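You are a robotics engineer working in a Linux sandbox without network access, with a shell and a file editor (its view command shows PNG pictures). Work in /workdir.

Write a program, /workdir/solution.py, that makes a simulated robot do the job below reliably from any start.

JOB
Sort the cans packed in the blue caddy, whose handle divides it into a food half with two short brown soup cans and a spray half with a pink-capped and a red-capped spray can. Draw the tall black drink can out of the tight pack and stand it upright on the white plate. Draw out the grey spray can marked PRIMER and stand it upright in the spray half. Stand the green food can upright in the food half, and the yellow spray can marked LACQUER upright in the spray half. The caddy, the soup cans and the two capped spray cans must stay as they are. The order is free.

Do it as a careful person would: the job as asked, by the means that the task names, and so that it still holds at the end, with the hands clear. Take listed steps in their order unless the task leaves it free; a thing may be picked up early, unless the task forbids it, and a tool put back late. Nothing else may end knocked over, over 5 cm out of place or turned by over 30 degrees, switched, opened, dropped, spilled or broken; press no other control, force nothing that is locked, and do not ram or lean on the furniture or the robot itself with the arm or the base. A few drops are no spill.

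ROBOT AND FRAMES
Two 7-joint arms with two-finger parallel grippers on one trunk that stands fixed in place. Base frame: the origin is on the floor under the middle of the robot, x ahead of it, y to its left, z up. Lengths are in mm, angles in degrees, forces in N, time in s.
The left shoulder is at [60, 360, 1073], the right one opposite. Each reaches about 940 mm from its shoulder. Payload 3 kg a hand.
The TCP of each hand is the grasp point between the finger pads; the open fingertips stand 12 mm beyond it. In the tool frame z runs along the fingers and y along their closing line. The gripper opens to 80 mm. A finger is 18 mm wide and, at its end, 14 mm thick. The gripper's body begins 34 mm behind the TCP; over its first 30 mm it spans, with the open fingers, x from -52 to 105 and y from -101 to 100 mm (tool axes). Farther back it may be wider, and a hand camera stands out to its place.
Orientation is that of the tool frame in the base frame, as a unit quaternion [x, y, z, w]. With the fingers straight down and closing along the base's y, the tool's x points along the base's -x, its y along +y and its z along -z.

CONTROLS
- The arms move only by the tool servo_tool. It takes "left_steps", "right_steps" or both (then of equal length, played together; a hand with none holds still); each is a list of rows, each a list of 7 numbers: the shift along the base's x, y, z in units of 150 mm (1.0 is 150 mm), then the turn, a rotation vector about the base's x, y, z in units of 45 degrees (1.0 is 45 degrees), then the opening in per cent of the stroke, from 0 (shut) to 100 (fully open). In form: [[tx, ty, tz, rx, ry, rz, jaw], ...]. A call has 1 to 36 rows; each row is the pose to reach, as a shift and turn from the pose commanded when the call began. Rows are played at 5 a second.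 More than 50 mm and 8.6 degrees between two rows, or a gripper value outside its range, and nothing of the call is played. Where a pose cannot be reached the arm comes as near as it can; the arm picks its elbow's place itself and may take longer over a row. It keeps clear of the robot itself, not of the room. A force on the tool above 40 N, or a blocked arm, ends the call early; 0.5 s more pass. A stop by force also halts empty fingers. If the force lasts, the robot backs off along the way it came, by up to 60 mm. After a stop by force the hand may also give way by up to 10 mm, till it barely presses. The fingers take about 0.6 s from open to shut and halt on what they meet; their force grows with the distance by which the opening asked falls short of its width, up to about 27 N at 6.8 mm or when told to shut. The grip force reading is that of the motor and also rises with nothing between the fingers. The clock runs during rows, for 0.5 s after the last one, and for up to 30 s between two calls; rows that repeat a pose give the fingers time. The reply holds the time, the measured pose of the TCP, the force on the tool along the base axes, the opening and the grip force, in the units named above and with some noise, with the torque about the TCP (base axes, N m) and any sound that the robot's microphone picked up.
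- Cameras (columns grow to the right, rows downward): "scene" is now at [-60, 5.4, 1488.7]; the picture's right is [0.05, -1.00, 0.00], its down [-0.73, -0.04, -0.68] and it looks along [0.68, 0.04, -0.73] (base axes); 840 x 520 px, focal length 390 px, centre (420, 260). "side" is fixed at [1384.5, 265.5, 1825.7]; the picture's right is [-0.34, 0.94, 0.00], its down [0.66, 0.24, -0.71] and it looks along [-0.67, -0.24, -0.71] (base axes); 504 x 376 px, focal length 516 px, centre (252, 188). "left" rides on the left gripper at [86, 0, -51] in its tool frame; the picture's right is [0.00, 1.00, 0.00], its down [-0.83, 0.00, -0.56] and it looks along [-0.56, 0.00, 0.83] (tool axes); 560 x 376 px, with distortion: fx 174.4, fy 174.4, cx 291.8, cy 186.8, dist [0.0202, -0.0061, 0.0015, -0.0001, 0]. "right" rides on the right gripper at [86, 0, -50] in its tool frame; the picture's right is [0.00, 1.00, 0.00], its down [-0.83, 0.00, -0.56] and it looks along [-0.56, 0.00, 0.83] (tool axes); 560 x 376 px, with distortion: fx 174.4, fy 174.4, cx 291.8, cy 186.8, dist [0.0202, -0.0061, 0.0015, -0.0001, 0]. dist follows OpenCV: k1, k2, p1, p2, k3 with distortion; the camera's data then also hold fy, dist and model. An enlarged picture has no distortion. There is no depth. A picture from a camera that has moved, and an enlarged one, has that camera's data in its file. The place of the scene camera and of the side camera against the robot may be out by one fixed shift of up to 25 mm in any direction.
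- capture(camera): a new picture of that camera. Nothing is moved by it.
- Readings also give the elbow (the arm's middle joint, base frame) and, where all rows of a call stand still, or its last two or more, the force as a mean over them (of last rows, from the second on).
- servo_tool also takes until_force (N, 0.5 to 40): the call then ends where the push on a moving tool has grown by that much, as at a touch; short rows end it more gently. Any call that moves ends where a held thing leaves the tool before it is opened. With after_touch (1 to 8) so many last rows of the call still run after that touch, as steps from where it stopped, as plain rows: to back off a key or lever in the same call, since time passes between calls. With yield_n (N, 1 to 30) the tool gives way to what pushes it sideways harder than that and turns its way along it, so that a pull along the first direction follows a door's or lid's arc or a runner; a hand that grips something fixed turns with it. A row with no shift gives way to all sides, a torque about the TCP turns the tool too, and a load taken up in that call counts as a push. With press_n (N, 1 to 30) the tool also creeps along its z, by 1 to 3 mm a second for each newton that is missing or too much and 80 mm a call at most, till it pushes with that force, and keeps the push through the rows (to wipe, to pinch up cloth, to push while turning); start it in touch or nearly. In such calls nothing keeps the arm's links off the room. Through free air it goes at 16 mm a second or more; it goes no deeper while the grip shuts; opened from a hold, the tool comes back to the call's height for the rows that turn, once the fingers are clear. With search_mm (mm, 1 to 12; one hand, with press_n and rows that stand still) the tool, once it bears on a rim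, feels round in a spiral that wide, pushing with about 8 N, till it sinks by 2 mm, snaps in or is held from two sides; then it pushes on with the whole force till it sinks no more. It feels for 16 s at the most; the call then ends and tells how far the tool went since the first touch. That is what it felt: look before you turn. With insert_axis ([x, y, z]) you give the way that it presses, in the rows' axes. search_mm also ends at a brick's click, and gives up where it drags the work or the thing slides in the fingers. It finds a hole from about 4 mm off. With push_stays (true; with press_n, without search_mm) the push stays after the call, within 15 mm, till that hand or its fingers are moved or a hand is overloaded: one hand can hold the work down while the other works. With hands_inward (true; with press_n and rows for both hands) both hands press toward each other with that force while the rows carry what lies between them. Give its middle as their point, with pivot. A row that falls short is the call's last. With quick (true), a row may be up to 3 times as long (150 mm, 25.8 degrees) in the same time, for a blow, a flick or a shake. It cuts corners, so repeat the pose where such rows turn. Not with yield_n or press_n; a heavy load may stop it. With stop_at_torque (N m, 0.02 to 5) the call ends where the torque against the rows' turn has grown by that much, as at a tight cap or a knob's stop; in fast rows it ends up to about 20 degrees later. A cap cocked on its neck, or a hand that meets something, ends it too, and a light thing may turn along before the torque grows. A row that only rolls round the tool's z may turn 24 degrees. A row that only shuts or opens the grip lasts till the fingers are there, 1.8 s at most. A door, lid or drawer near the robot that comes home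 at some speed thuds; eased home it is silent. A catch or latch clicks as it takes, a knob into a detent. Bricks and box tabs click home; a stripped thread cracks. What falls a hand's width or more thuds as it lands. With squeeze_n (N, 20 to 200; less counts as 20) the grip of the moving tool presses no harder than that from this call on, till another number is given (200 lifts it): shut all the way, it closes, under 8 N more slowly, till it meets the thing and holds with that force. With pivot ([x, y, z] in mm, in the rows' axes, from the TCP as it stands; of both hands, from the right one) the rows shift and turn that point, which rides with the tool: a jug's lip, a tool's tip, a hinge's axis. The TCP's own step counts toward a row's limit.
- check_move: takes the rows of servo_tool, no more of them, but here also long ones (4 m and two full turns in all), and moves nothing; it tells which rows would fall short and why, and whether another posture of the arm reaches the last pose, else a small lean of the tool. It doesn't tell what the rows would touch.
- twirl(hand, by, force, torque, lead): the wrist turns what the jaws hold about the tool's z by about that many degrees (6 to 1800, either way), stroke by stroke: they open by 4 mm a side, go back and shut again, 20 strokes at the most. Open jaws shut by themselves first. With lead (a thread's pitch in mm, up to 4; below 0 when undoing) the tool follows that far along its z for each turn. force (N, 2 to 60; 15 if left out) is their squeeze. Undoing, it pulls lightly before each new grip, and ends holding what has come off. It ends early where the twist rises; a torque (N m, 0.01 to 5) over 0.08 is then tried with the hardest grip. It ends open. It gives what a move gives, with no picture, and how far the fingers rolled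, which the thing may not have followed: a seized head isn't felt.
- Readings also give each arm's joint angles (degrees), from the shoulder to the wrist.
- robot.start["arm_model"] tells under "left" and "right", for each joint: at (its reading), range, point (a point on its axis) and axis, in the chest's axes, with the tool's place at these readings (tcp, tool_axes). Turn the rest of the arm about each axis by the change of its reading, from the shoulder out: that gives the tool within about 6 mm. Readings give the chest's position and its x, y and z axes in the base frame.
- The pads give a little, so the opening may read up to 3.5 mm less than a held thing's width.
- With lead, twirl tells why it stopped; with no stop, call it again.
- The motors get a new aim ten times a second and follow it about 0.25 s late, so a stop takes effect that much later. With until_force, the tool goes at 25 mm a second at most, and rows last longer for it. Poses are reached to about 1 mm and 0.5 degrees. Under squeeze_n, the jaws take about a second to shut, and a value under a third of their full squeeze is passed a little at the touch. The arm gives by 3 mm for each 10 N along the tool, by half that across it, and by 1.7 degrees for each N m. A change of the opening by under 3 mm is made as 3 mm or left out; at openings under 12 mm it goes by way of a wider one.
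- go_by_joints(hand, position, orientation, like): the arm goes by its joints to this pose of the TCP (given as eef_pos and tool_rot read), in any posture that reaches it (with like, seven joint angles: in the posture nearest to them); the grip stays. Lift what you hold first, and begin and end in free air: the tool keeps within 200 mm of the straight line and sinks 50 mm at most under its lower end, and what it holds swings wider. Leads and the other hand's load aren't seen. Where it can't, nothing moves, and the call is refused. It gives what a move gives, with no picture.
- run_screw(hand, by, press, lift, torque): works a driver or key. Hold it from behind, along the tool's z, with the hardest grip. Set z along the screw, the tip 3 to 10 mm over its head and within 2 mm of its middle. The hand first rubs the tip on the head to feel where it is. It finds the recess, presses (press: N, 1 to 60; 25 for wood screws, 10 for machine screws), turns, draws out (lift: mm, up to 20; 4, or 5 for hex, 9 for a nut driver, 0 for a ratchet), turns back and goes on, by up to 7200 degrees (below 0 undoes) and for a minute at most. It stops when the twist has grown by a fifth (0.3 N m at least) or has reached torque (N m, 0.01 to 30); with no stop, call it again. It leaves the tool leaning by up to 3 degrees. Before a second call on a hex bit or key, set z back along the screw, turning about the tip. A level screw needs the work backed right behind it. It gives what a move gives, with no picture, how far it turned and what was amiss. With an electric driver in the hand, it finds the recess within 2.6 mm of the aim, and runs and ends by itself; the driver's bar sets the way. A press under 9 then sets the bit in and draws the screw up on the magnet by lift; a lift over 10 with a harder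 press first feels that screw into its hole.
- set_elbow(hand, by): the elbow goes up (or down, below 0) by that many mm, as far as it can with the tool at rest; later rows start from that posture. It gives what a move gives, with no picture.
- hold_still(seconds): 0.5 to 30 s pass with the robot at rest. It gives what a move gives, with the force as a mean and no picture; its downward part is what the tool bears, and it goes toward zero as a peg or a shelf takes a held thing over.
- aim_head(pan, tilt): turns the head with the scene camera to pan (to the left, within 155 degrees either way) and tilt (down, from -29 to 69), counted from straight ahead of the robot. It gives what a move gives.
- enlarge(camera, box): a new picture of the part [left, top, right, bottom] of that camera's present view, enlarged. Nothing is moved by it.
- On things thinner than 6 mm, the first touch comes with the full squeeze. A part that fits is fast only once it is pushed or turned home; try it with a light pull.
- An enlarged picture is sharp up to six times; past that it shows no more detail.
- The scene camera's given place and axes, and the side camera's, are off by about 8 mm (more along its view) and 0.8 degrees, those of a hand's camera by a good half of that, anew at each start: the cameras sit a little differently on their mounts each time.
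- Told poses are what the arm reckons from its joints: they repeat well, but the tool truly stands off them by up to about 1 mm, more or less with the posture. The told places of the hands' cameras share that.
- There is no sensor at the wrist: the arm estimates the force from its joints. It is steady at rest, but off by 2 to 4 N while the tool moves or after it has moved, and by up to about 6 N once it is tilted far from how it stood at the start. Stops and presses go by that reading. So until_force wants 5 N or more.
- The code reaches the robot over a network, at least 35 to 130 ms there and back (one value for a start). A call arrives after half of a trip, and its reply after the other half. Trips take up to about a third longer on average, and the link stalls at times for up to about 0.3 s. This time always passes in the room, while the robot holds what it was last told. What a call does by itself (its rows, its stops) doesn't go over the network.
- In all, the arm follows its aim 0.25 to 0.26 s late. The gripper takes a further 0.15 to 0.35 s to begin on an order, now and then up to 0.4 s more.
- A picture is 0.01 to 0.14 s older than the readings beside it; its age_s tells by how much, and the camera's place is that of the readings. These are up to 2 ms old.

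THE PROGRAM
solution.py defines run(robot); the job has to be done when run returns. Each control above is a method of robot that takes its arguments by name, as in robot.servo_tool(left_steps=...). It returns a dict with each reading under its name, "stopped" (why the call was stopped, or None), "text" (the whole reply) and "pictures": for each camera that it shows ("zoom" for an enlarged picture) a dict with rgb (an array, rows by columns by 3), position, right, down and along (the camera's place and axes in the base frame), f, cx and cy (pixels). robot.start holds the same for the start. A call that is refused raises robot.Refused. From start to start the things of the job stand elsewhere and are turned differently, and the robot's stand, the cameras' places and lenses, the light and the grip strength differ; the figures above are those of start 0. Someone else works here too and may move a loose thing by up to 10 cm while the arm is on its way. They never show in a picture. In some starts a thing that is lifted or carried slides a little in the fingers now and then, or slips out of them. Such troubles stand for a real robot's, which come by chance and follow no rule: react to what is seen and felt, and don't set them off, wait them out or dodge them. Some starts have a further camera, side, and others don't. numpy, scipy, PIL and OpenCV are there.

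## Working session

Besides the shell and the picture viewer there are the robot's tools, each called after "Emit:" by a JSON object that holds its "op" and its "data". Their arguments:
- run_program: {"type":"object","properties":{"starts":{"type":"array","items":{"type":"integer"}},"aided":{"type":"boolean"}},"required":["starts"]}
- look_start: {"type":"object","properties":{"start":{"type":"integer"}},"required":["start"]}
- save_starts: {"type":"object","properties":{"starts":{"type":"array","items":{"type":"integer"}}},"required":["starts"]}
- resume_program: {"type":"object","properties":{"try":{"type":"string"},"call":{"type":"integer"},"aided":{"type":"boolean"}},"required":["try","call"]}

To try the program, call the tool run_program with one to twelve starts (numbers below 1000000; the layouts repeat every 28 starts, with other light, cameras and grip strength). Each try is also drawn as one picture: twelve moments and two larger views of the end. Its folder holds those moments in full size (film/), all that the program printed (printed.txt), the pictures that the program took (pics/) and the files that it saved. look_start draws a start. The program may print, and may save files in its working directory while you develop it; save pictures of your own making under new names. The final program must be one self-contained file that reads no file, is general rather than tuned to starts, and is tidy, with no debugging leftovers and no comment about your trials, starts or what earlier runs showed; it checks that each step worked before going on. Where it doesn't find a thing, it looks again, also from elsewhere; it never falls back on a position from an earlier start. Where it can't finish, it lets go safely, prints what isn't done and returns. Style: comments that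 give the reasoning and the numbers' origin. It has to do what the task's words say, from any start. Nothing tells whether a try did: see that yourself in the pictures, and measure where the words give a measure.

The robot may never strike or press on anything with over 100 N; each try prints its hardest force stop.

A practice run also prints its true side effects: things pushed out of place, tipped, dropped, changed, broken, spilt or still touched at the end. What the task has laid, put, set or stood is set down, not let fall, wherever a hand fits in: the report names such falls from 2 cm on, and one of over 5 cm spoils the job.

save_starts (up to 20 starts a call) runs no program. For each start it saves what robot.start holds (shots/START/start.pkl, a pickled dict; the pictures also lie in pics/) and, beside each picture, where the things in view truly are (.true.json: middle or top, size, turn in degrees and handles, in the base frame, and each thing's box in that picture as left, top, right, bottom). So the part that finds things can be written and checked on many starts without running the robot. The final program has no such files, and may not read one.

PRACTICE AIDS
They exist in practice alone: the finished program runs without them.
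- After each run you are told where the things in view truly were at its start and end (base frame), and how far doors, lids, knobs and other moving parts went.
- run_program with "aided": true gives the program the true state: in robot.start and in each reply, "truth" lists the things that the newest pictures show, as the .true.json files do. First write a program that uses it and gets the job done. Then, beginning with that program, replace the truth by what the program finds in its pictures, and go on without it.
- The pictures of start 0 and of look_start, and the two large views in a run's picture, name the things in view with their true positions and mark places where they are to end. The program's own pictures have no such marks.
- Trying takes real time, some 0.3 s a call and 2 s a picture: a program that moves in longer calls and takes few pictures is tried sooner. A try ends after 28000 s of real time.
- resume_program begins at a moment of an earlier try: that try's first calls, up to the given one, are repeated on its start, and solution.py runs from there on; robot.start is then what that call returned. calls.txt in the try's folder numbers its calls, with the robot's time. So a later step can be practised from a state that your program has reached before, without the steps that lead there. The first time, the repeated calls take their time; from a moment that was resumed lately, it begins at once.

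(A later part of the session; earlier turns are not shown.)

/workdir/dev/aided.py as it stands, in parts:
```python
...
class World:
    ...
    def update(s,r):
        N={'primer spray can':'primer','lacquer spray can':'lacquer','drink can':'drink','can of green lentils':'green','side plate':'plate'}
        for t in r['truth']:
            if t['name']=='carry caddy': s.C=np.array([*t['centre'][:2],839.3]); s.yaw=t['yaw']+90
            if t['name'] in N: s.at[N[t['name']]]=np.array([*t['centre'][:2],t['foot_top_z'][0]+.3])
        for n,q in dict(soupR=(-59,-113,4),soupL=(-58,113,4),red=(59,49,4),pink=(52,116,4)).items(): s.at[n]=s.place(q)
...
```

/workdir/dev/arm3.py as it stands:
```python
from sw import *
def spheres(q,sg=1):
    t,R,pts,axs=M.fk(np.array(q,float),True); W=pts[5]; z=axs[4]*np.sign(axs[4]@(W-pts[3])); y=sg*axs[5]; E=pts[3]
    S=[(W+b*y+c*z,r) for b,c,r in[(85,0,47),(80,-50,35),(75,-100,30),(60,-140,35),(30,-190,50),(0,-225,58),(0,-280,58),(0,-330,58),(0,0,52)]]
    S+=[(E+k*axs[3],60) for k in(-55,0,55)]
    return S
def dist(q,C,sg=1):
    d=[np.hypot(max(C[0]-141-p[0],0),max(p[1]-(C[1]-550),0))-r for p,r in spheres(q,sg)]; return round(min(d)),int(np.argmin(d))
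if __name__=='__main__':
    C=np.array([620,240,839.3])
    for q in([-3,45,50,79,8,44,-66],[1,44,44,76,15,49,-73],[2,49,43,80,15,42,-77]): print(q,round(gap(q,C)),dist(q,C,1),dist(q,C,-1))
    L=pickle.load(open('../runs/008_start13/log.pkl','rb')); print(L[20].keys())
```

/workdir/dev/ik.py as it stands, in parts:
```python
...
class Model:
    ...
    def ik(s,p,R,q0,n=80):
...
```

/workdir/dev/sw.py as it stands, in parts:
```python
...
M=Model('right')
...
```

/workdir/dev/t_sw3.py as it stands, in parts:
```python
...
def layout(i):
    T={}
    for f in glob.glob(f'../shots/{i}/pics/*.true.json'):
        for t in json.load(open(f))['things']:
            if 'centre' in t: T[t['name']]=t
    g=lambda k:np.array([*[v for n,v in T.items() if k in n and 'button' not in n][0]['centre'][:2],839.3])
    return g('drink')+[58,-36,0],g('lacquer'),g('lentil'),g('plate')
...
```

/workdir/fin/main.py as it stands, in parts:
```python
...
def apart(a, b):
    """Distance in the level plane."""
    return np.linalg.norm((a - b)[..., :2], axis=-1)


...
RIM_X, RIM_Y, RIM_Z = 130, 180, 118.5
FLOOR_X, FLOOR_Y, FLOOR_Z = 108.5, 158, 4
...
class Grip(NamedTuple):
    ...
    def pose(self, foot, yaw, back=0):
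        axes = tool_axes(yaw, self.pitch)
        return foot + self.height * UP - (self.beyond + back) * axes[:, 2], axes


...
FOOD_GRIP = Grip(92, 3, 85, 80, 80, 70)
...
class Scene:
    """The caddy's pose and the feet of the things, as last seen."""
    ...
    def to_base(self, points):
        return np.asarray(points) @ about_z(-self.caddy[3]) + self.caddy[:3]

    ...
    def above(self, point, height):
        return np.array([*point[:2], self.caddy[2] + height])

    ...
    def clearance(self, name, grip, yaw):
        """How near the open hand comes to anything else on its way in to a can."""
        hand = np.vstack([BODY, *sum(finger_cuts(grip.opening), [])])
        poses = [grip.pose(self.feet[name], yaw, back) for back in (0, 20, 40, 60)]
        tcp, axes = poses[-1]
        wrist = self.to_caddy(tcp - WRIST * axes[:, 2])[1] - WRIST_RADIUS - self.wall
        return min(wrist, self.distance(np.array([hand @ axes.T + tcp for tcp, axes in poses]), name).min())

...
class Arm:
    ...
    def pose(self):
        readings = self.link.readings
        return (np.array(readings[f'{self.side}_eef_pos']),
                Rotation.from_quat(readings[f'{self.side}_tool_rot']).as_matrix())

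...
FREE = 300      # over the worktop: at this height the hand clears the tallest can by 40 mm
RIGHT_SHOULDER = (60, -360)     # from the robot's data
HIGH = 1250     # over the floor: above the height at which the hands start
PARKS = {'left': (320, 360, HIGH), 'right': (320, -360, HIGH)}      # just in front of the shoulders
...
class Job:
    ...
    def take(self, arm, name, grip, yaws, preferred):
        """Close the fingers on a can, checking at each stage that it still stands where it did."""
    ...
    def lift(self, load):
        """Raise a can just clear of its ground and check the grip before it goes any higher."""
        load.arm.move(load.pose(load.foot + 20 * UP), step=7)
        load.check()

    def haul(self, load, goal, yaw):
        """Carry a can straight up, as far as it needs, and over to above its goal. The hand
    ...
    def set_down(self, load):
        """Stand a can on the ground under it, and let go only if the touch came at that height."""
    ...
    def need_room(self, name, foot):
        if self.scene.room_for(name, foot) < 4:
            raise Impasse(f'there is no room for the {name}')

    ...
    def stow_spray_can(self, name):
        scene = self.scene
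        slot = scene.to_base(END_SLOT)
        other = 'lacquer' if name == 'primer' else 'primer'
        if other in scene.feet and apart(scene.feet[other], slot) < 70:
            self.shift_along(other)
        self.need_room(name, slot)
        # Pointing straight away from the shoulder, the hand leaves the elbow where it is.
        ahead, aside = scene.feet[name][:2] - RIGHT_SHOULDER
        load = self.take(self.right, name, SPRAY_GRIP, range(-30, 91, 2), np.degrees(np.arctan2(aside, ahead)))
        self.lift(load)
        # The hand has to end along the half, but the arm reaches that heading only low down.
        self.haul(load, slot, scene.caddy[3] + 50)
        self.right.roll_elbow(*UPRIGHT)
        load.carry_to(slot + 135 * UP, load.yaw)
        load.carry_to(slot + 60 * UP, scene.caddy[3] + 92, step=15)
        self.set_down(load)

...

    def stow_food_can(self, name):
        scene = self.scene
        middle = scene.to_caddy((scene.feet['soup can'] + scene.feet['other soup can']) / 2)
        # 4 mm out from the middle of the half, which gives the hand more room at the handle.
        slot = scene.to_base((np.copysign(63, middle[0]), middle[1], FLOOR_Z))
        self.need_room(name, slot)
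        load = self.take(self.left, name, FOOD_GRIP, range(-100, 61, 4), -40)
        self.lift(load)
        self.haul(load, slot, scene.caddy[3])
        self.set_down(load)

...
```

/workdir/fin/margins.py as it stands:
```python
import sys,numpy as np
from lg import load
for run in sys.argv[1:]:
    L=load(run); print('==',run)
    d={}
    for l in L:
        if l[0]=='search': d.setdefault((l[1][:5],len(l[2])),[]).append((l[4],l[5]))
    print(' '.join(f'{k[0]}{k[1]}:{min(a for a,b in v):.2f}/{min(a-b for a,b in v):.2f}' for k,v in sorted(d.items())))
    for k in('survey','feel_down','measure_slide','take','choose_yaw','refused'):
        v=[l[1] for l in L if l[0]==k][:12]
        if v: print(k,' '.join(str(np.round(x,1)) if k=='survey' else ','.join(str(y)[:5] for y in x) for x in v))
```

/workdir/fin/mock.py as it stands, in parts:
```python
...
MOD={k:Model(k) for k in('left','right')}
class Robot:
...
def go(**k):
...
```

Emit:
{"op": "run_program", "data": {"starts": [101235,102384,103533,104682,108129,110427,111576,112725,113874,115023]}}

```text
start 101235: the program ran to its end; ended at 268 s after 202 calls; force stops 0; side effects: none; picture: runs/016_start101235/film.png
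truly, at the start (base frame, mm): drink can middle [612.0, 176.0, 926.0], turned -90.0 degrees; side plate middle [653.0, -279.0, 849.0], turned 2.0 degrees; primer spray can middle [611.0, 104.0, 934.0], turned -90.0 degrees; caddy top [729.0, 139.0, 844.0], turned -90.0 degrees; can of green lentils middle [629.0, -105.0, 894.0], turned 176.0 degrees; lacquer spray can middle [740.0, -110.0, 930.0], turned -90.0 degrees; lacquer can button middle [740.0, -110.0, 1032.0], slid to -0.0 (shut 0.0, open 4.0); primer can button middle [611.0, 104.0, 1037.0], slid to -0.0 (shut 0.0, open 4.0); lid middle [722.0, 256.0, 1035.0], turned -90.0 degrees; can of soup middle [612.0, 253.0, 898.0], turned -90.0 degrees; lid middle [728.0, 189.0, 997.0], turned -90.0 degrees; carry caddy middle [670.0, 140.0, 945.0], turned -90.0 degrees; air freshener can middle [727.0, 258.0, 943.0], turned -90.0 degrees; can of soup middle [611.0, 27.0, 898.0], turned -90.0 degrees; penetrating oil can middle [729.0, 189.0, 925.0], turned -90.0 degrees
truly, at the end (base frame, mm): drink can middle [651.0, -277.0, 928.0], turned -149.0 degrees; side plate middle [653.0, -279.0, 849.0], turned 2.0 degrees; primer spray can middle [740.0, 27.0, 934.0], turned -42.0 degrees; caddy top [730.0, 139.0, 843.0], turned -90.0 degrees; can of green lentils middle [608.0, 142.0, 898.0], turned -112.0 degrees; lacquer spray can middle [738.0, 104.0, 934.0], turned -26.0 degrees
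truly, parts that move: lacquer can button slides from 0 (shut) to 4 (open) mm: -0 at the start, -0 to -0 on the way, -0 at the end; primer can button slides from 0 (shut) to 4 (open) mm: -0 at the start, -0 to -0 on the way, -0 at the end; paint tin handle turns from 0 (shut) to 205 (open) degrees: -0 at the start, -0 to -0 on the way, -0 at the end
The lacquer stands in the spray half.
The primer stands in the spray half.
The drink can stands on the plate.
The green can stands in the food half.

start 102384: the program ran to its end; ended at 263 s after 199 calls; force stops 0; side effects: none; picture: runs/016_start102384/film.png
truly, at the start (base frame, mm): drink can middle [612.0, 226.0, 926.0], turned -90.0 degrees; side plate middle [670.0, -220.0, 849.0], turned -90.0 degrees; primer spray can middle [611.0, 154.0, 934.0], turned -90.0 degrees; can of green lentils middle [600.0, -60.0, 894.0], turned -90.0 degrees; lacquer spray can middle [691.0, -67.0, 930.0], turned 90.0 degrees; lacquer can button middle [691.0, -67.0, 1032.0], slid to -0.0 (shut 0.0, open 4.0); primer can button middle [611.0, 154.0, 1037.0], slid to -0.0 (shut 0.0, open 4.0); lid middle [722.0, 306.0, 1035.0], turned -90.0 degrees; can of soup middle [612.0, 303.0, 898.0], turned -90.0 degrees; lid middle [728.0, 239.0, 997.0], turned -90.0 degrees; carry caddy middle [670.0, 190.0, 945.0], turned -90.0 degrees; air freshener can middle [727.0, 308.0, 943.0], turned -90.0 degrees; penetrating oil can middle [729.0, 239.0, 925.0], turned -90.0 degrees; can of soup middle [611.0, 77.0, 898.0], turned -90.0 degrees
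truly, at the end (base frame, mm): drink can middle [672.0, -218.0, 928.0], turned -147.0 degrees; side plate middle [670.0, -220.0, 849.0], turned -90.0 degrees; primer spray can middle [742.0, 75.0, 934.0], turned -38.0 degrees; can of green lentils middle [608.0, 191.0, 898.0], turned -22.0 degrees; lacquer spray can middle [739.0, 157.0, 934.0], turned 152.0 degrees
truly, parts that move: lacquer can button slides from 0 (shut) to 4 (open) mm: -0 at the start, -0 to -0 on the way, -0 at the end; primer can button slides from 0 (shut) to 4 (open) mm: -0 at the start, -0 to -0 on the way, -0 at the end; paint tin handle turns from 0 (shut) to 205 (open) degrees: -0 at the start, -0 to -0 on the way, -0 at the end
The lacquer stands in the spray half.
The primer stands in the spray half.
The drink can stands on the plate.
The green can stands in the food half.

start 103533: the program ran to its end; ended at 327 s after 243 calls; force stops 0; side effects: none; picture: runs/016_start103533/film.png
truly, at the start (base frame, mm): drink can middle [612.0, 226.0, 926.0], turned -90.0 degrees; side plate middle [670.0, -220.0, 849.0], turned -90.0 degrees; primer spray can middle [611.0, 154.0, 934.0], turned -90.0 degrees; can of green lentils middle [566.0, -56.0, 895.0], turned 3.0 degrees; lacquer spray can middle [740.0, -60.0, 930.0], turned -90.0 degrees; primer can button middle [611.0, 154.0, 1037.0], slid to -0.0 (shut 0.0, open 4.0); can of soup middle [612.0, 303.0, 898.0], turned -90.0 degrees; lacquer can button middle [740.0, -60.0, 1032.0], slid to -0.0 (shut 0.0, open 4.0); lid middle [722.0, 306.0, 1035.0], turned -90.0 degrees; lid middle [728.0, 239.0, 997.0], turned -90.0 degrees; carry caddy middle [670.0, 190.0, 945.0], turned -90.0 degrees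; air freshener can middle [727.0, 308.0, 943.0], turned -90.0 degrees; can of soup middle [611.0, 77.0, 898.0], turned -90.0 degrees; penetrating oil can middle [729.0, 239.0, 925.0], turned -90.0 degrees
truly, at the end (base frame, mm): drink can middle [671.0, -220.0, 928.0], turned -146.0 degrees; side plate middle [670.0, -220.0, 849.0], turned -90.0 degrees; primer spray can middle [740.0, 75.0, 935.0], turned -44.0 degrees; can of green lentils middle [609.0, 189.0, 898.0], turned 74.0 degrees; lacquer spray can middle [738.0, 154.0, 935.0], turned -26.0 degrees
truly, parts that move: primer can button slides from 0 (shut) to 4 (open) mm: -0 at the start, -0 to -0 on the way, -0 at the end; lacquer can button slides from 0 (shut) to 4 (open) mm: -0 at the start, -0 to -0 on the way, -0 at the end; paint tin handle turns from 0 (shut) to 205 (open) degrees: -0 at the start, -0 to -0 on the way, -0 at the end
drink can: the drink can slid in the fingers
The lacquer stands in the spray half.
The primer stands in the spray half.
The drink can stands on the plate.
The green can stands in the food half.

start 104682: the program ran to its end; ended at 323 s after 237 calls; force stops 0; side effects: none; picture: runs/016_start104682/film.png
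truly, at the start (base frame, mm): drink can middle [662.0, 226.0, 926.0], turned -90.0 degrees; side plate middle [708.0, -255.0, 849.0], turned 3.0 degrees; primer spray can middle [661.0, 154.0, 934.0], turned -90.0 degrees; caddy top [779.0, 189.0, 844.0], turned -90.0 degrees; can of green lentils middle [630.0, -56.0, 895.0], turned -164.0 degrees; lacquer spray can middle [740.0, -65.0, 930.0], turned 94.0 degrees; primer can button middle [661.0, 154.0, 1037.0], slid to -0.0 (shut 0.0, open 4.0); lid middle [772.0, 306.0, 1035.0], turned -90.0 degrees; lacquer can button middle [740.0, -65.0, 1032.0], slid to -0.0 (shut 0.0, open 4.0); lid middle [778.0, 239.0, 997.0], turned -90.0 degrees; can of soup middle [662.0, 303.0, 898.0], turned -90.0 degrees; air freshener can middle [777.0, 308.0, 943.0], turned -90.0 degrees; carry caddy middle [720.0, 190.0, 945.0], turned -90.0 degrees; penetrating oil can middle [779.0, 239.0, 925.0], turned -90.0 degrees; can of soup middle [661.0, 77.0, 898.0], turned -90.0 degrees
truly, at the end (base frame, mm): drink can middle [708.0, -254.0, 928.0], turned -152.0 degrees; side plate middle [708.0, -255.0, 849.0], turned 3.0 degrees; primer spray can middle [790.0, 77.0, 934.0], turned -38.0 degrees; caddy top [780.0, 189.0, 843.0], turned -90.0 degrees; can of green lentils middle [658.0, 190.0, 898.0], turned -99.0 degrees; lacquer spray can middle [788.0, 157.0, 934.0], turned 153.0 degrees
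truly, parts that move: primer can button slides from 0 (shut) to 4 (open) mm: -0 at the start, -0 to -0 on the way, -0 at the end; lacquer can button slides from 0 (shut) to 4 (open) mm: -0 at the start, -0 to -0 on the way, -0 at the end; paint tin handle turns from 0 (shut) to 205 (open) degrees: -0 at the start, -0 to -0 on the way, -0 at the end
primer: stopped in row 3 (left hand): the held thing left the tool; the commanded pose is now the measured one
The lacquer stands in the spray half.
The primer stands in the spray half.
The drink can stands on the plate.
The green can stands in the food half.

start 108129: the program ran to its end; ended at 270 s after 200 calls; force stops 0; side effects: none; picture: runs/016_start108129/film.png
truly, at the start (base frame, mm): drink can middle [612.0, 276.0, 926.0], turned -90.0 degrees; side plate middle [632.0, -192.0, 849.0], turned -93.0 degrees; primer spray can middle [611.0, 204.0, 934.0], turned -90.0 degrees; can of green lentils middle [600.0, -10.0, 894.0], turned -90.0 degrees; lacquer spray can middle [711.0, -5.0, 930.0], turned 126.0 degrees; lid middle [721.0, 356.0, 1035.0], turned -90.0 degrees; primer can button middle [611.0, 204.0, 1037.0], slid to -0.0 (shut 0.0, open 4.0); lacquer can button middle [711.0, -5.0, 1032.0], slid to -0.0 (shut 0.0, open 4.0); lid middle [728.0, 290.0, 997.0], turned -90.0 degrees; can of soup middle [612.0, 353.0, 898.0], turned -90.0 degrees; air freshener can middle [727.0, 359.0, 943.0], turned -90.0 degrees; carry caddy middle [670.0, 240.0, 945.0], turned -90.0 degrees; penetrating oil can middle [729.0, 290.0, 925.0], turned -90.0 degrees; can of soup middle [611.0, 127.0, 898.0], turned -90.0 degrees
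truly, at the end (base frame, mm): drink can middle [633.0, -193.0, 928.0], turned -148.0 degrees; side plate middle [632.0, -192.0, 849.0], turned -93.0 degrees; primer spray can middle [741.0, 127.0, 934.0], turned -38.0 degrees; can of green lentils middle [607.0, 240.0, 898.0], turned -23.0 degrees; lacquer spray can middle [738.0, 204.0, 934.0], turned -177.0 degrees
truly, parts that move: primer can button slides from 0 (shut) to 4 (open) mm: -0 at the start, -0 to -0 on the way, -0 at the end; lacquer can button slides from 0 (shut) to 4 (open) mm: -0 at the start, -0 to -0 on the way, -0 at the end; paint tin handle turns from 0 (shut) to 205 (open) degrees: -0 at the start, -0 to -0 on the way, -0 at the end
The lacquer stands in the spray half.
The primer stands in the spray half.
The drink can stands on the plate.
The green can stands in the food half.

start 110427: the program ran to its end; ended at 262 s after 201 calls; force stops 0; side effects: none; picture: runs/016_start110427/film.png
truly, at the start (base frame, mm): drink can middle [612.0, 226.0, 926.0], turned -90.0 degrees; side plate middle [670.0, -220.0, 849.0], turned -90.0 degrees; primer spray can middle [611.0, 154.0, 934.0], turned -90.0 degrees; caddy top [729.0, 189.0, 844.0], turned -90.0 degrees; can of green lentils middle [600.0, -60.0, 894.0], turned -90.0 degrees; lacquer spray can middle [777.0, -54.0, 930.0], turned -91.0 degrees; primer can button middle [611.0, 154.0, 1037.0], slid to -0.0 (shut 0.0, open 4.0); can of soup middle [612.0, 303.0, 898.0], turned -90.0 degrees; lid middle [722.0, 306.0, 1035.0], turned -90.0 degrees; lid middle [728.0, 239.0, 997.0], turned -90.0 degrees; carry caddy middle [670.0, 190.0, 945.0], turned -90.0 degrees; air freshener can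 middle [727.0, 308.0, 943.0], turned -90.0 degrees; lacquer can button middle [777.0, -54.0, 1033.0], slid to -0.0 (shut 0.0, open 4.0); penetrating oil can middle [729.0, 239.0, 925.0], turned -90.0 degrees; can of soup middle [611.0, 77.0, 898.0], turned -90.0 degrees
truly, at the end (base frame, mm): drink can middle [668.0, -220.0, 928.0], turned -147.0 degrees; side plate middle [670.0, -220.0, 849.0], turned -90.0 degrees; primer spray can middle [740.0, 75.0, 934.0], turned -39.0 degrees; caddy top [730.0, 189.0, 843.0], turned -90.0 degrees; can of green lentils middle [608.0, 189.0, 898.0], turned -22.0 degrees; lacquer spray can middle [738.0, 153.0, 934.0], turned -23.0 degrees
truly, parts that move: primer can button slides from 0 (shut) to 4 (open) mm: -0 at the start, -0 to -0 on the way, -0 at the end; lacquer can button slides from 0 (shut) to 4 (open) mm: -0 at the start, -0 to -0 on the way, -0 at the end; paint tin handle turns from 0 (shut) to 205 (open) degrees: -0 at the start, -0 to -0 on the way, -0 at the end
The lacquer stands in the spray half.
The primer stands in the spray half.
The drink can stands on the plate.
The green can stands in the food half.

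start 111576: the program ran to its end; ended at 278 s after 201 calls; force stops 0; side effects: none; picture: runs/016_start111576/film.png
truly, at the start (base frame, mm): drink can middle [612.0, 176.0, 926.0], turned -90.0 degrees; side plate middle [636.0, -304.0, 849.0], turned 104.0 degrees; primer spray can middle [611.0, 104.0, 934.0], turned -90.0 degrees; caddy top [729.0, 139.0, 844.0], turned -90.0 degrees; can of green lentils middle [600.0, -110.0, 894.0], turned -90.0 degrees; caddy top [612.0, 140.0, 843.0], turned -90.0 degrees; lacquer spray can middle [686.0, -128.0, 930.0], turned 7.0 degrees; primer can button middle [611.0, 104.0, 1037.0], slid to -0.0 (shut 0.0, open 4.0); lacquer can button middle [686.0, -128.0, 1032.0], slid to -0.0 (shut 0.0, open 4.0); lid middle [722.0, 256.0, 1035.0], turned -90.0 degrees; can of soup middle [612.0, 253.0, 898.0], turned -90.0 degrees; lid middle [728.0, 189.0, 997.0], turned -90.0 degrees; carry caddy middle [670.0, 140.0, 945.0], turned -90.0 degrees; air freshener can middle [728.0, 258.0, 943.0], turned -90.0 degrees; penetrating oil can middle [729.0, 189.0, 925.0], turned -90.0 degrees; can of soup middle [611.0, 27.0, 898.0], turned -90.0 degrees
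truly, at the end (base frame, mm): drink can middle [633.0, -304.0, 928.0], turned -148.0 degrees; side plate middle [636.0, -304.0, 849.0], turned 104.0 degrees; primer spray can middle [738.0, 26.0, 934.0], turned -39.0 degrees; caddy top [730.0, 139.0, 843.0], turned -90.0 degrees; can of green lentils middle [608.0, 139.0, 898.0], turned -23.0 degrees; lacquer spray can middle [737.0, 105.0, 934.0], turned 78.0 degrees
truly, parts that move: primer can button slides from 0 (shut) to 4 (open) mm: -0 at the start, -0 to -0 on the way, -0 at the end; lacquer can button slides from 0 (shut) to 4 (open) mm: -0 at the start, -0 to -0 on the way, -0 at the end
The lacquer stands in the spray half.
The primer stands in the spray half.
The drink can stands on the plate.
The green can stands in the food half.

start 112725: the program ran to its end; ended at 263 s after 200 calls; force stops 0; side effects: none; picture: runs/016_start112725/film.png
truly, at the start (base frame, mm): drink can middle [562.0, 226.0, 926.0], turned -90.0 degrees; side plate middle [620.0, -220.0, 849.0], turned -90.0 degrees; primer spray can middle [561.0, 154.0, 934.0], turned -90.0 degrees; can of green lentils middle [535.0, -45.0, 895.0], turned -87.0 degrees; lacquer spray can middle [659.0, -62.0, 930.0], turned -56.0 degrees; lid middle [672.0, 306.0, 1035.0], turned -90.0 degrees; lacquer can button middle [659.0, -62.0, 1032.0], slid to -0.0 (shut 0.0, open 4.0); primer can button middle [561.0, 154.0, 1037.0], slid to -0.0 (shut 0.0, open 4.0); lid middle [678.0, 239.0, 997.0], turned -90.0 degrees; can of soup middle [562.0, 303.0, 898.0], turned -90.0 degrees; air freshener can middle [677.0, 308.0, 943.0], turned -90.0 degrees; penetrating oil can middle [679.0, 239.0, 925.0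], turned -90.0 degrees; carry caddy middle [620.0, 190.0, 945.0], turned -90.0 degrees; can of soup middle [561.0, 77.0, 898.0], turned -90.0 degrees
truly, at the end (base frame, mm): drink can middle [620.0, -220.0, 928.0], turned -148.0 degrees; side plate middle [620.0, -220.0, 849.0], turned -90.0 degrees; primer spray can middle [688.0, 77.0, 935.0], turned -39.0 degrees; can of green lentils middle [559.0, 190.0, 898.0], turned -11.0 degrees; lacquer spray can middle [689.0, 153.0, 935.0], turned 9.0 degrees; lid middle [672.0, 306.0, 1034.0], turned -90.0 degrees; can of soup middle [562.0, 303.0, 898.0], turned -90.0 degrees
truly, parts that move: lacquer can button slides from 0 (shut) to 4 (open) mm: -0 at the start, -0 to -0 on the way, -0 at the end; primer can button slides from 0 (shut) to 4 (open) mm: -0 at the start, -0 to -0 on the way, -0 at the end; paint tin handle turns from 0 (shut) to 205 (open) degrees: -0 at the start, -0 to -0 on the way, -0 at the end
The lacquer stands in the spray half.
The primer stands in the spray half.
The drink can stands on the plate.
The green can stands in the food half.

start 113874: the program ran to its end; ended at 323 s after 231 calls; force stops 0; side effects: none; picture: runs/016_start113874/film.png
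truly, at the start (base frame, mm): drink can middle [662.0, 226.0, 926.0], turned -90.0 degrees; side plate middle [720.0, -220.0, 849.0], turned -90.0 degrees; primer spray can middle [661.0, 154.0, 934.0], turned -90.0 degrees; can of green lentils middle [693.0, -59.0, 894.0], turned 85.0 degrees; lacquer spray can middle [790.0, -60.0, 930.0], turned -90.0 degrees; primer can button middle [661.0, 154.0, 1037.0], slid to -0.0 (shut 0.0, open 4.0); can of soup middle [662.0, 303.0, 898.0], turned -90.0 degrees; lid middle [772.0, 306.0, 1035.0], turned -90.0 degrees; lid middle [778.0, 239.0, 997.0], turned -90.0 degrees; lacquer can button middle [790.0, -60.0, 1032.0], slid to -0.0 (shut 0.0, open 4.0); air freshener can middle [777.0, 308.0, 943.0], turned -90.0 degrees; carry caddy middle [720.0, 190.0, 945.0], turned -90.0 degrees; penetrating oil can middle [779.0, 239.0, 925.0], turned -90.0 degrees; can of soup middle [661.0, 77.0, 898.0], turned -90.0 degrees
truly, at the end (base frame, mm): drink can middle [719.0, -221.0, 928.0], turned -150.0 degrees; side plate middle [720.0, -220.0, 849.0], turned -90.0 degrees; primer spray can middle [793.0, 76.0, 935.0], turned -38.0 degrees; can of green lentils middle [657.0, 189.0, 898.0], turned 153.0 degrees; lacquer spray can middle [788.0, 154.0, 935.0], turned -30.0 degrees
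truly, parts that move: primer can button slides from 0 (shut) to 4 (open) mm: -0 at the start, -0 to -0 on the way, -0 at the end; lacquer can button slides from 0 (shut) to 4 (open) mm: -0 at the start, -0 to -0 on the way, -0 at the end; paint tin handle turns from 0 (shut) to 205 (open) degrees: -0 at the start, -0 to -0 on the way, -0 at the end
green can: the green can is no longer in front of the fingers
The lacquer stands in the spray half.
The primer stands in the spray half.
The drink can stands on the plate.
The green can stands in the food half.

start 115023: the program ran to its end; ended at 314 s after 242 calls; force stops 0; side effects: none; picture: runs/016_start115023/film.png
truly, at the start (base frame, mm): drink can middle [562.0, 226.0, 926.0], turned -90.0 degrees; side plate middle [600.0, -238.0, 849.0], turned -87.0 degrees; primer spray can middle [561.0, 154.0, 934.0], turned -90.0 degrees; caddy top [679.0, 189.0, 844.0], turned -90.0 degrees; can of green lentils middle [541.0, -43.0, 894.0], turned -90.0 degrees; lacquer spray can middle [709.0, -56.0, 930.0], turned -39.0 degrees; primer can button middle [561.0, 154.0, 1037.0], slid to -0.0 (shut 0.0, open 4.0); lid middle [672.0, 306.0, 1035.0], turned -90.0 degrees; lid middle [678.0, 239.0, 997.0], turned -90.0 degrees; lacquer can button middle [709.0, -56.0, 1033.0], slid to -0.0 (shut 0.0, open 4.0); can of soup middle [562.0, 303.0, 898.0], turned -90.0 degrees; carry caddy middle [620.0, 190.0, 945.0], turned -90.0 degrees; air freshener can middle [677.0, 308.0, 943.0], turned -90.0 degrees; penetrating oil can middle [679.0, 239.0, 925.0], turned -90.0 degrees; can of soup middle [561.0, 77.0, 898.0], turned -90.0 degrees
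truly, at the end (base frame, mm): drink can middle [600.0, -236.0, 928.0], turned -152.0 degrees; side plate middle [600.0, -238.0, 849.0], turned -87.0 degrees; primer spray can middle [691.0, 77.0, 934.0], turned -41.0 degrees; can of green lentils middle [559.0, 190.0, 898.0], turned -7.0 degrees; lacquer spray can middle [688.0, 156.0, 934.0], turned 28.0 degrees; lid middle [673.0, 306.0, 1034.0], turned -90.0 degrees; can of soup middle [563.0, 303.0, 898.0], turned -90.0 degrees
truly, parts that move: primer can button slides from 0 (shut) to 4 (open) mm: -0 at the start, -0 to -0 on the way, -0 at the end; lacquer can button slides from 0 (shut) to 4 (open) mm: -0 at the start, -0 to -0 on the way, -0 at the end; paint tin handle turns from 0 (shut) to 205 (open) degrees: -0 at the start, -0 to -0 on the way, -0 at the end
green can: stopped in row 4 (left hand): the held thing left the tool; the commanded pose is now the measured one
The lacquer stands in the spray half.
The primer stands in the spray half.
The drink can stands on the plate.
The green can stands in the food half.
```

```bash
cd /workdir/fin; python3 margins.py $(cd ../runs; ls -d 016_*) | grep "^take\|^drink1" | sed 's/ pink.*plate1/ plate1/; s/ red c.*//' | cut -c1-175; python3 lg.py 016_start113874 | grep "green" | cut -c1-80 | sed -n 2,10p;  python3 lg.py 016_start115023 205 232 1 | cut -c1-110 | grep -A7 "take"; cat t_rand.py
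```

```text
drink1:0.77/0.15 drink4:0.81/0.29 green1:0.60/0.13 green4:0.59/0.24 lacqu1:0.73/0.17 lacqu4:0.59/0.28 plate1:0.79/0.13 plate4:0.86/0.31 prime1:0.70/0.14 prime4:0.65/0.23
take lacqu,63.0,27.8 lacqu,62.6,26.8 prime,63.4,29.8 drink,65.5,28.8 green,74.9,31.2
drink1:0.84/0.17 drink4:0.81/0.36 green1:0.62/0.21 green4:0.54/0.21 lacqu1:0.72/0.10 lacqu4:0.60/0.35 plate1:0.78/0.16 plate4:0.84/0.27 prime1:0.76/0.21 prime4:0.60/0.25
take lacqu,63.2,33.2 lacqu,62.7,30.8 prime,63.4,32.4 drink,65.6,35.0 green,74.9,35.9
drink1:0.81/0.19 drink4:0.81/0.32 green1:0.72/0.23 green4:0.66/0.34 lacqu1:0.83/0.24 lacqu4:0.67/0.43 plate1:0.80/0.14 plate4:0.92/0.29 prime1:0.85/0.19 prime4:0.70/0.27
take lacqu,63.3,28.2 lacqu,63.0,28.1 prime,63.3,28.8 drink,65.5,29.4 drink,65.8,31.6 green,74.9,31.0
drink1:0.77/0.19 drink4:0.79/0.34 green1:0.67/0.19 green4:0.57/0.26 lacqu1:0.81/0.24 lacqu4:0.61/0.23 plate1:0.80/0.12 plate4:0.88/0.21 prime1:0.80/0.15 prime4:0.65/0.21
take lacqu,63.2,40.1 lacqu,63.0,38.5 lacqu,62.8,37.0 prime,63.4,39.9 drink,65.5,41.0 green,74.5,42.3
drink1:0.80/0.16 drink4:0.86/0.37 green1:0.65/0.24 green4:0.69/0.34 lacqu1:0.82/0.22 lacqu4:0.61/0.38 plate1:0.83/0.11 plate4:0.95/0.38 prime1:0.87/0.18 prime4:0.69/0.33
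take lacqu,63.5,29.7 lacqu,63.2,28.8 prime,63.5,30.7 drink,65.5,30.6 green,74.8,30.2
drink1:0.79/0.14 drink4:0.81/0.32 green1:0.62/0.25 green4:0.61/0.27 lacqu1:0.74/0.21 lacqu4:0.58/0.35 plate1:0.80/0.13 plate4:0.87/0.26 prime1:0.81/0.15 prime4:0.61/0.29
take lacqu,63.2,25.3 lacqu,63.2,24.2 prime,63.6,25.0 drink,65.6,25.8 green,74.8,26.2
drink1:0.80/0.16 drink4:0.80/0.30 green1:0.64/0.23 green4:0.62/0.27 lacqu1:0.71/0.21 lacqu4:0.59/0.32 plate1:0.80/0.16 plate4:0.88/0.25 prime1:0.86/0.16 prime4:0.61/0.27
take lacqu,63.2,31.8 lacqu,62.9,29.7 prime,63.2,30.4 drink,65.6,32.3 green,74.8,33.0
drink1:0.84/0.19 drink4:0.74/0.24 green1:0.67/0.21 green4:0.66/0.24 lacqu1:0.78/0.16 lacqu4:0.60/0.28 plate1:0.82/0.18 plate4:0.96/0.34 prime1:0.87/0.20 prime4:0.69/0.27
take lacqu,63.0,23.5 lacqu,62.8,22.9 prime,63.5,24.7 drink,65.5,25.3 green,74.5,24.7
drink1:0.83/0.15 drink4:0.85/0.37 green1:0.48/0.11 green4:0.62/0.28 lacqu1:0.74/0.14 lacqu4:0.60/0.26 plate1:0.81/0.18 plate4:0.87/0.28 prime1:0.81/0.19 prime4:0.59/0.21
take lacqu,63.4,37.3 lacqu,62.9,35.3 prime,63.4,36.1 drink,65.4,37.5 green,74.1,37.4
drink1:0.80/0.15 drink4:0.84/0.38 green1:0.58/0.18 green4:0.61/0.26 lacqu1:0.73/0.15 lacqu4:0.59/0.35 plate1:0.82/0.13 plate4:0.93/0.25 prime1:0.79/0.18 prime4:0.59/0.21
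take lacqu,62.9,39.4 lacqu,62.6,37.4 prime,63.2,40.5 drink,65.3,40.9 green,74.8,43.1 green,74.5,41.7
211 see green v40 [ -28.4 -248.3] 0.64/0.41
211 choose_yaw ('green can', -68, 18.4)
213 see green v41 [ -27.3 -250.2] 0.63/0.44
215 see green v42 [ -76.4 -237.8] 0.48/0.34
243 see green v47 [ -80.2 -245.3] 0.62/0.32
259 see green v51 [ -78.7 -246.4] 0.62/0.46
259 choose_yaw ('green can', -68, 16.4)
262 see green v52 [ -79.  -247.2] 0.59/0.48
264 see green v53 [ -80.2 -246.4] 0.72/0.37
212 take ('green can', 74.8, 43.1)
213 servo l [ -78 -231  114] y-76 p85 w75 q[ 27  20  13 112  -2  45 -35] el[ 214  261 1344] 
213 measure_slide ('green can', 0, 74.8)
213 route ('green can', 150)
215 servo l [ -79 -232  199] y-76 p85 w65 q[ 26  13  14 107   0  55 -36] el[ 187  276 1362] (left hand): the h
216 servo l [ -79 -232  199] y-76 p85 w80 q[ 26  14  14 107   0  56 -36] el[ 187  275 1362] 
217 servo l [ -79 -232  235] y-76 p85 w80 q[ 26  12  14 104   0  60 -37] el[ 179  280 1366] 
218 servo l [ -78 -231  299] y-76 p70 w80 q[ 22   3  15 109  14  52 -46] el[ 143  303 1384] 
import mock,sys,numpy as np,main as M,io,contextlib
from mock import *
import arm3
rng=np.random.default_rng(int(sys.argv[1])); LAY=[t_sw3.layout(i) for i in range(28)]
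for k in range(int(sys.argv[2])):
    i=rng.integers(28) if k%4 else 19; C,L,G,P=LAY[i]; C=np.round(C[:2]/10)*10; l,g,p=L[:2]-C,G[:2]-C,P[:2]-C
    for _ in range(200):
        d=rng.uniform(-100,100,2); n=l+d
        if np.hypot(*d)<100 and (d[0]<0 or k%3==0) and n[1]<-218 and n[0]>-125 and np.hypot(*(n-g))>75 and np.hypot(*(n-p))>135: l=n; break
    b=io.StringIO()
    with contextlib.redirect_stdout(b): go(C=C,lac=l,gre=g,pla=p)
    o=[x for x in b.getvalue().split('\n') if x and 'tight' not in x and not x.startswith('The') and 'calls' not in x]
    print(i,C,l.round(),(C+l).round(),' ; '.join(x.split('| dr')[0].split('|',1)[-1] for x in o),flush=True)
```

```bash
cd /workdir/fin; cat > t_rand2.py <<'EOF'
import mock,sys,numpy as np,main as M,io,contextlib
from mock import *
rng=np.random.default_rng(int(sys.argv[1])); LAY=[t_sw3.layout(i) for i in range(28)]
# grip planning only: the green can anywhere within 100 mm, the other three at their goals
bad=0; N=0; lo=[]
for k in range(int(sys.argv[2])):
    i=rng.integers(28); C,L,G,P=LAY[i]; C=np.round(C[:2]/10)*10; g,p=G[:2]-C,P[:2]-C
    for _ in range(200):
        d=rng.uniform(-100,100,2); n=g+d
        if 30<np.hypot(*d)<100 and n[1]<-220 and n[0]>-125 and np.hypot(*(n-p))>137: break
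    else: continue
    R=Robot(C=C,gre=n,pla=p); sc=M.Scene(np.r_[R.C,0]); sc.feet=R.T; sc.wall=min(p[1]-100,-490)
    sc.feet.update({'lacquer':R.C+[68,-36,4],'primer':R.C+[71,-114,4],'drink can':R.C+[*p,6]})
    rooms={y:sc.clearance('green can',M.FOOD_GRIP,y) for y in range(-100,61,4)}
    y=min(rooms,key=lambda y:.02*abs(y+40)-min(rooms[y],15)); pp,ax=M.FOOD_GRIP.pose(sc.feet['green can'],y)
    q,e=MOD['left'].ik(pp,ax,np.array([27,20,13,112,-2,45,-35.]),60); N+=1; lo.append(rooms[y])
    if rooms[y]<4 or e>1: print(i,C,n.round(),'plate',p.round(),'yaw',y,round(rooms[y],1),'ik',round(e,1))
print(N,np.percentile(lo,[0,5,25,50]).round(1))
EOF
timeout 500 python3 t_rand2.py 1 300
```

```text
3 [620. 190.] [   8. -223.] plate [  35. -419.] yaw -64 3.7 ik 0.0
26 [720. 190.] [  49. -277.] plate [   0. -410.] yaw -44 17.3 ik 13.5
3 [620. 190.] [  19. -223.] plate [  35. -419.] yaw 60 3.9 ik 0.0
19 [670. 140.] [  17. -221.] plate [  59. -433.] yaw -64 0.6 ik 0.0
11 [720. 190.] [  54. -224.] plate [ -33. -437.] yaw 60 5.3 ik 9.8
26 [720. 190.] [  56. -273.] plate [   0. -410.] yaw -44 15.4 ik 17.1
300 [ 0.6 11.5 15.6 16.6]
```

```bash
cd /workdir/fin; cp main.py main_v4.py; python3 - <<'EOF'
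s=open('main.py').read()
def rep(a,b,n=1):
    global s
    assert s.count(a)==n,(s.count(a),a)
    s=s.replace(a,b)
rep('''RIGHT_SHOULDER = (60, -360)     # from the robot's data
''','''SHOULDERS = {'left': (60, 360), 'right': (60, -360)}
STEEP_REACH = 810       # from the shoulder, of a hand that points down
''')
rep("scene.feet[name][:2] - RIGHT_SHOULDER","scene.feet[name][:2] - SHOULDERS['right']")
rep('''        load = self.take(self.left, name, FOOD_GRIP, range(-100, 61, 4), -40)
''','''        # The left arm is far from the pillar, so it does this wherever it can reach.
        near = apart(scene.feet[name][:2], SHOULDERS['left']) < STEEP_REACH
        arm, preferred = (self.left, -40) if near else (self.right, 20)
        load = self.take(arm, name, FOOD_GRIP, range(-100, 61, 4), preferred)
''')
open('main.py','w').write(s)
EOF
cat > t_far.py <<'EOF'
from mock import *
import io,contextlib
LAY=[t_sw3.layout(i) for i in range(28)]
print('start distances',sorted(round(np.hypot(*(G[:2]-(60,360)))) for C,L,G,P in LAY)[-5:])
for d in(790,800,810,820,830):
    print(d,[round(MOD['left'].ik(*M.FOOD_GRIP.pose(np.array([60+d*np.cos(-.55),360+d*np.sin(-.55),839.3+h]),y),np.array([27,20,13,112,-2,45,-35.]),80)[1],1) for y in(-76,-40,60) for h in(0,150)])
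for C,g,p,l in(((720,190),(49,-277),(0,-410),(110,-230)),((720,190),(54,-224),(-33,-437),(110,-290)),((670,140),(30,-310),(-59,-430),(100,-250)),((670,140),(60,-225),(59,-433),(-104,-355)),((720,190),(20,-300),(-59,-430),(100,-250))):
    b=io.StringIO()
    with contextlib.redirect_stdout(b): go(C=C,lac=l,gre=g,pla=p)
    print(C,g,round(np.hypot(*(np.add(C,g)-(60,360)))),[x.split('|')[-1] for x in b.getvalue().split('\n') if x and not x.startswith('The') and 'tight 1.7' not in x and 'tight 2.5' not in x and 'calls' not in x])
EOF
python3 t_far.py
```

```text
start distances [716, 735, 735, 759, 762]
790 [np.float64(0.0), np.float64(1.5), np.float64(0.0), np.float64(0.0), np.float64(0.0), np.float64(13.9)]
800 [np.float64(0.0), np.float64(9.5), np.float64(0.0), np.float64(4.8), np.float64(0.0), np.float64(21.7)]
810 [np.float64(0.0), np.float64(17.6), np.float64(0.0), np.float64(13.2), np.float64(5.3), np.float64(28.7)]
820 [np.float64(2.1), np.float64(25.4), np.float64(0.0), np.float64(21.0), np.float64(14.0), np.float64(36.5)]
830 [np.float64(10.9), np.float64(33.3), np.float64(6.1), np.float64(28.9), np.float64(22.1), np.float64(44.8)]
(720, 190) (49, -277) 838 [' gr gap=140 e=582 q4=7 q1=65 q3=47 J=0']
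(720, 190) (54, -224) 815 [' gr gap=129 e=582 q4=7 q1=78 q3=58 J=0']
(670, 140) (30, -310) 831 [' gr gap=110 e=0 q4=67 q1=103 q3=70 J=0']
(670, 140) (60, -225) 804 [' gr gap=124 e=42 q4=26 q1=72 q3=51 J=2']
(720, 190) (20, -300) 827 [' gr gap=129 e=583 q4=7 q1=76 q3=56 J=0']
```

```bash
cd /workdir/fin; sed -i 's/^STEEP_REACH = 810 .*/STEEP_REACH = 780       # from the shoulder, of a hand that points down and is to lift a can over the rim/' main.py; cat > t_far2.py <<'EOF'
from mock import *
import mock,io,contextlib
_s=Robot.servo_tool
def sv(s,**k):
    r=_s(s,**k)
    if s.tag=='gr':
        side='left' if k.get('left_steps') else 'right'; a=s.A[side]; R=a['R']
        print(side[0],(a['p']-s.C).round(),round(np.degrees(np.arctan2(-R[0,1],R[1,1]))),np.round(a['q']).astype(int),round(s.stat['gr']['e']))
    return r
Robot.servo_tool=sv
go(C=(720,190),lac=(110,-230),gre=(49,-277),pla=(0,-410))
EOF
python3 t_far2.py | grep -v tight | head -30
```

```text
r [ -17. -301.  300.] 20 [ 54  15 -37  98  12  50  -6] 0
r [  44. -280.  300.] 32 [ 44  29 -32  79  23  58 -23] 0
r [  44. -280.  155.] 32 [ 41  43 -29  73  23  65 -22] 0
r [  45. -279.  140.] 32 [ 41  44 -29  74  23  63 -22] 0
r [  49. -277.   95.] 32 [ 40  47 -28  74  25  59 -23] 0
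r [  49. -277.   95.] 32 [ 40  47 -28  74  25  59 -23] 0
r [  49. -277.   95.] 32 [ 40  47 -28  74  25  59 -23] 0
r [  49. -277.  115.] 32 [ 40  46 -28  73  24  61 -23] 0
r [  49. -277.  245.] 32 [ 39  42 -30  61  22  77 -20] 0
r [ -63. -277.  245.] 32 [ 55  18 -34  97  13  63 -15] 0
r [-63.   0. 245.] 0 [ 50  56 -18  34  12  86  40] 18
r [-63.   0. 124.] 0 [47 63 -9 37  5 77 42] 18
r [-63.   0.  99.] 0 [47 62 -9 41  5 73 42] 18
r [-63.   0.  99.] 0 [47 62 -9 41  5 73 42] 18
r [-63.   0. 235.] 0 [45 57 -5 32  1 86 42] 18
r [-63.   0. 300.] 0 [ 48  61 -11  17  -5  88  44] 18
r [-133.    0.  300.] 0 [ 44  98 -11   7  -5 135  44] 582
The lacquer stands in the spray half.
The primer stands in the spray half.
The drink can stands on the plate.
The green can stands in the food half.
 gap=61 e=1695 q4=7 q1=163 q3=145 J=6 | la gap=123 e=0 q4=36 q1=42 q3=22 J=11 | pr gap=135 e=0 q4=36 q1=60 q3=23 J=3 | dr gap=108 e=0 q4=57 q1=68 q3=50 J=0 | gr gap=140 e=582 q4=7 q1=65 q3=47 J=0
182 calls 220 s {'lac': [68.0, -36.0, 4.0], 'gre': [-63.0, 0.0, 4.0], 'pri': [71.0, -114.0, 4.0], 'dri': [0.0, -410.0, 6.0]}
```

```bash
cd /workdir/fin; python3 - <<'EOF'
s=open('main.py').read()
def rep(a,b,n=1):
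    global s
    assert s.count(a)==n,(s.count(a),a)
    s=s.replace(a,b)
rep('''        # The left arm is far from the pillar, so it does this wherever it can reach.
        near = apart(scene.feet[name][:2], SHOULDERS['left']) < STEEP_REACH
        arm, preferred = (self.left, -40) if near else (self.right, 20)
        load = self.take(arm, name, FOOD_GRIP, range(-100, 61, 4), preferred)
''','''        if apart(scene.feet[name][:2], SHOULDERS['left']) > STEEP_REACH:
            self.bring_near(name)
        load = self.take(self.left, name, FOOD_GRIP, range(-100, 61, 4), -40)
''')
rep('''    def stow_food_can(self, name):
''','''    def bring_near(self, name):
        """Only the left arm reaches into the food half from above. The right one fetches a
        can that is too far for it, and stands it a can's width from the caddy's end."""
        spot = self.scene.to_base((-FLOOR_X / 2, -RIM_Y - 75, 0))
        self.need_room(name, spot)
        load = self.take(self.right, name, FOOD_GRIP, range(-20, 91, 4), 20)
        self.lift(load)
        self.haul(load, spot, 70)       # fingers and palm along the caddy's end wall
        self.set_down(load)

    def stow_food_can(self, name):
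''')
open('main.py','w').write(s)
EOF
cat > t_far.py <<'EOF'
from mock import *
import io,contextlib
for C,g,p,l in(((720,190),(49,-277),(0,-410),(110,-230)),((720,190),(54,-224),(-33,-437),(110,-290)),((670,140),(30,-310),(-59,-430),(100,-250)),((670,140),(60,-225),(59,-433),(-104,-355)),((720,190),(20,-300),(-59,-430),(100,-250)),((670,240),(80,-300),(-59,-399),(100,-230))):
    b=io.StringIO()
    with contextlib.redirect_stdout(b): go(C=C,lac=l,gre=g,pla=p)
    print(C,g,round(np.hypot(*(np.add(C,g)-(60,360)))),[x.split('|')[-1] for x in b.getvalue().split('\n') if x and not x.startswith('The') and 'tight 1.7' not in x and 'tight 2.5' not in x and 'calls' not in x])
EOF
python3 t_far.py
```

```text
(720, 190) (49, -277) 838 [' gr gap=137 e=0 q4=70 q1=65 q3=47 J=1']
(720, 190) (54, -224) 815 [' gr gap=129 e=0 q4=54 q1=78 q3=58 J=1']
(670, 140) (30, -310) 831 [' gr gap=110 e=0 q4=73 q1=83 q3=69 J=1']
(670, 140) (60, -225) 804 [' gr gap=126 e=0 q4=73 q1=65 q3=51 J=1']
(720, 190) (20, -300) 827 [' gr gap=129 e=0 q4=70 q1=76 q3=56 J=1']
(670, 240) (80, -300) 808 [' gr gap=120 e=0 q4=75 q1=76 q3=48 J=1']
```

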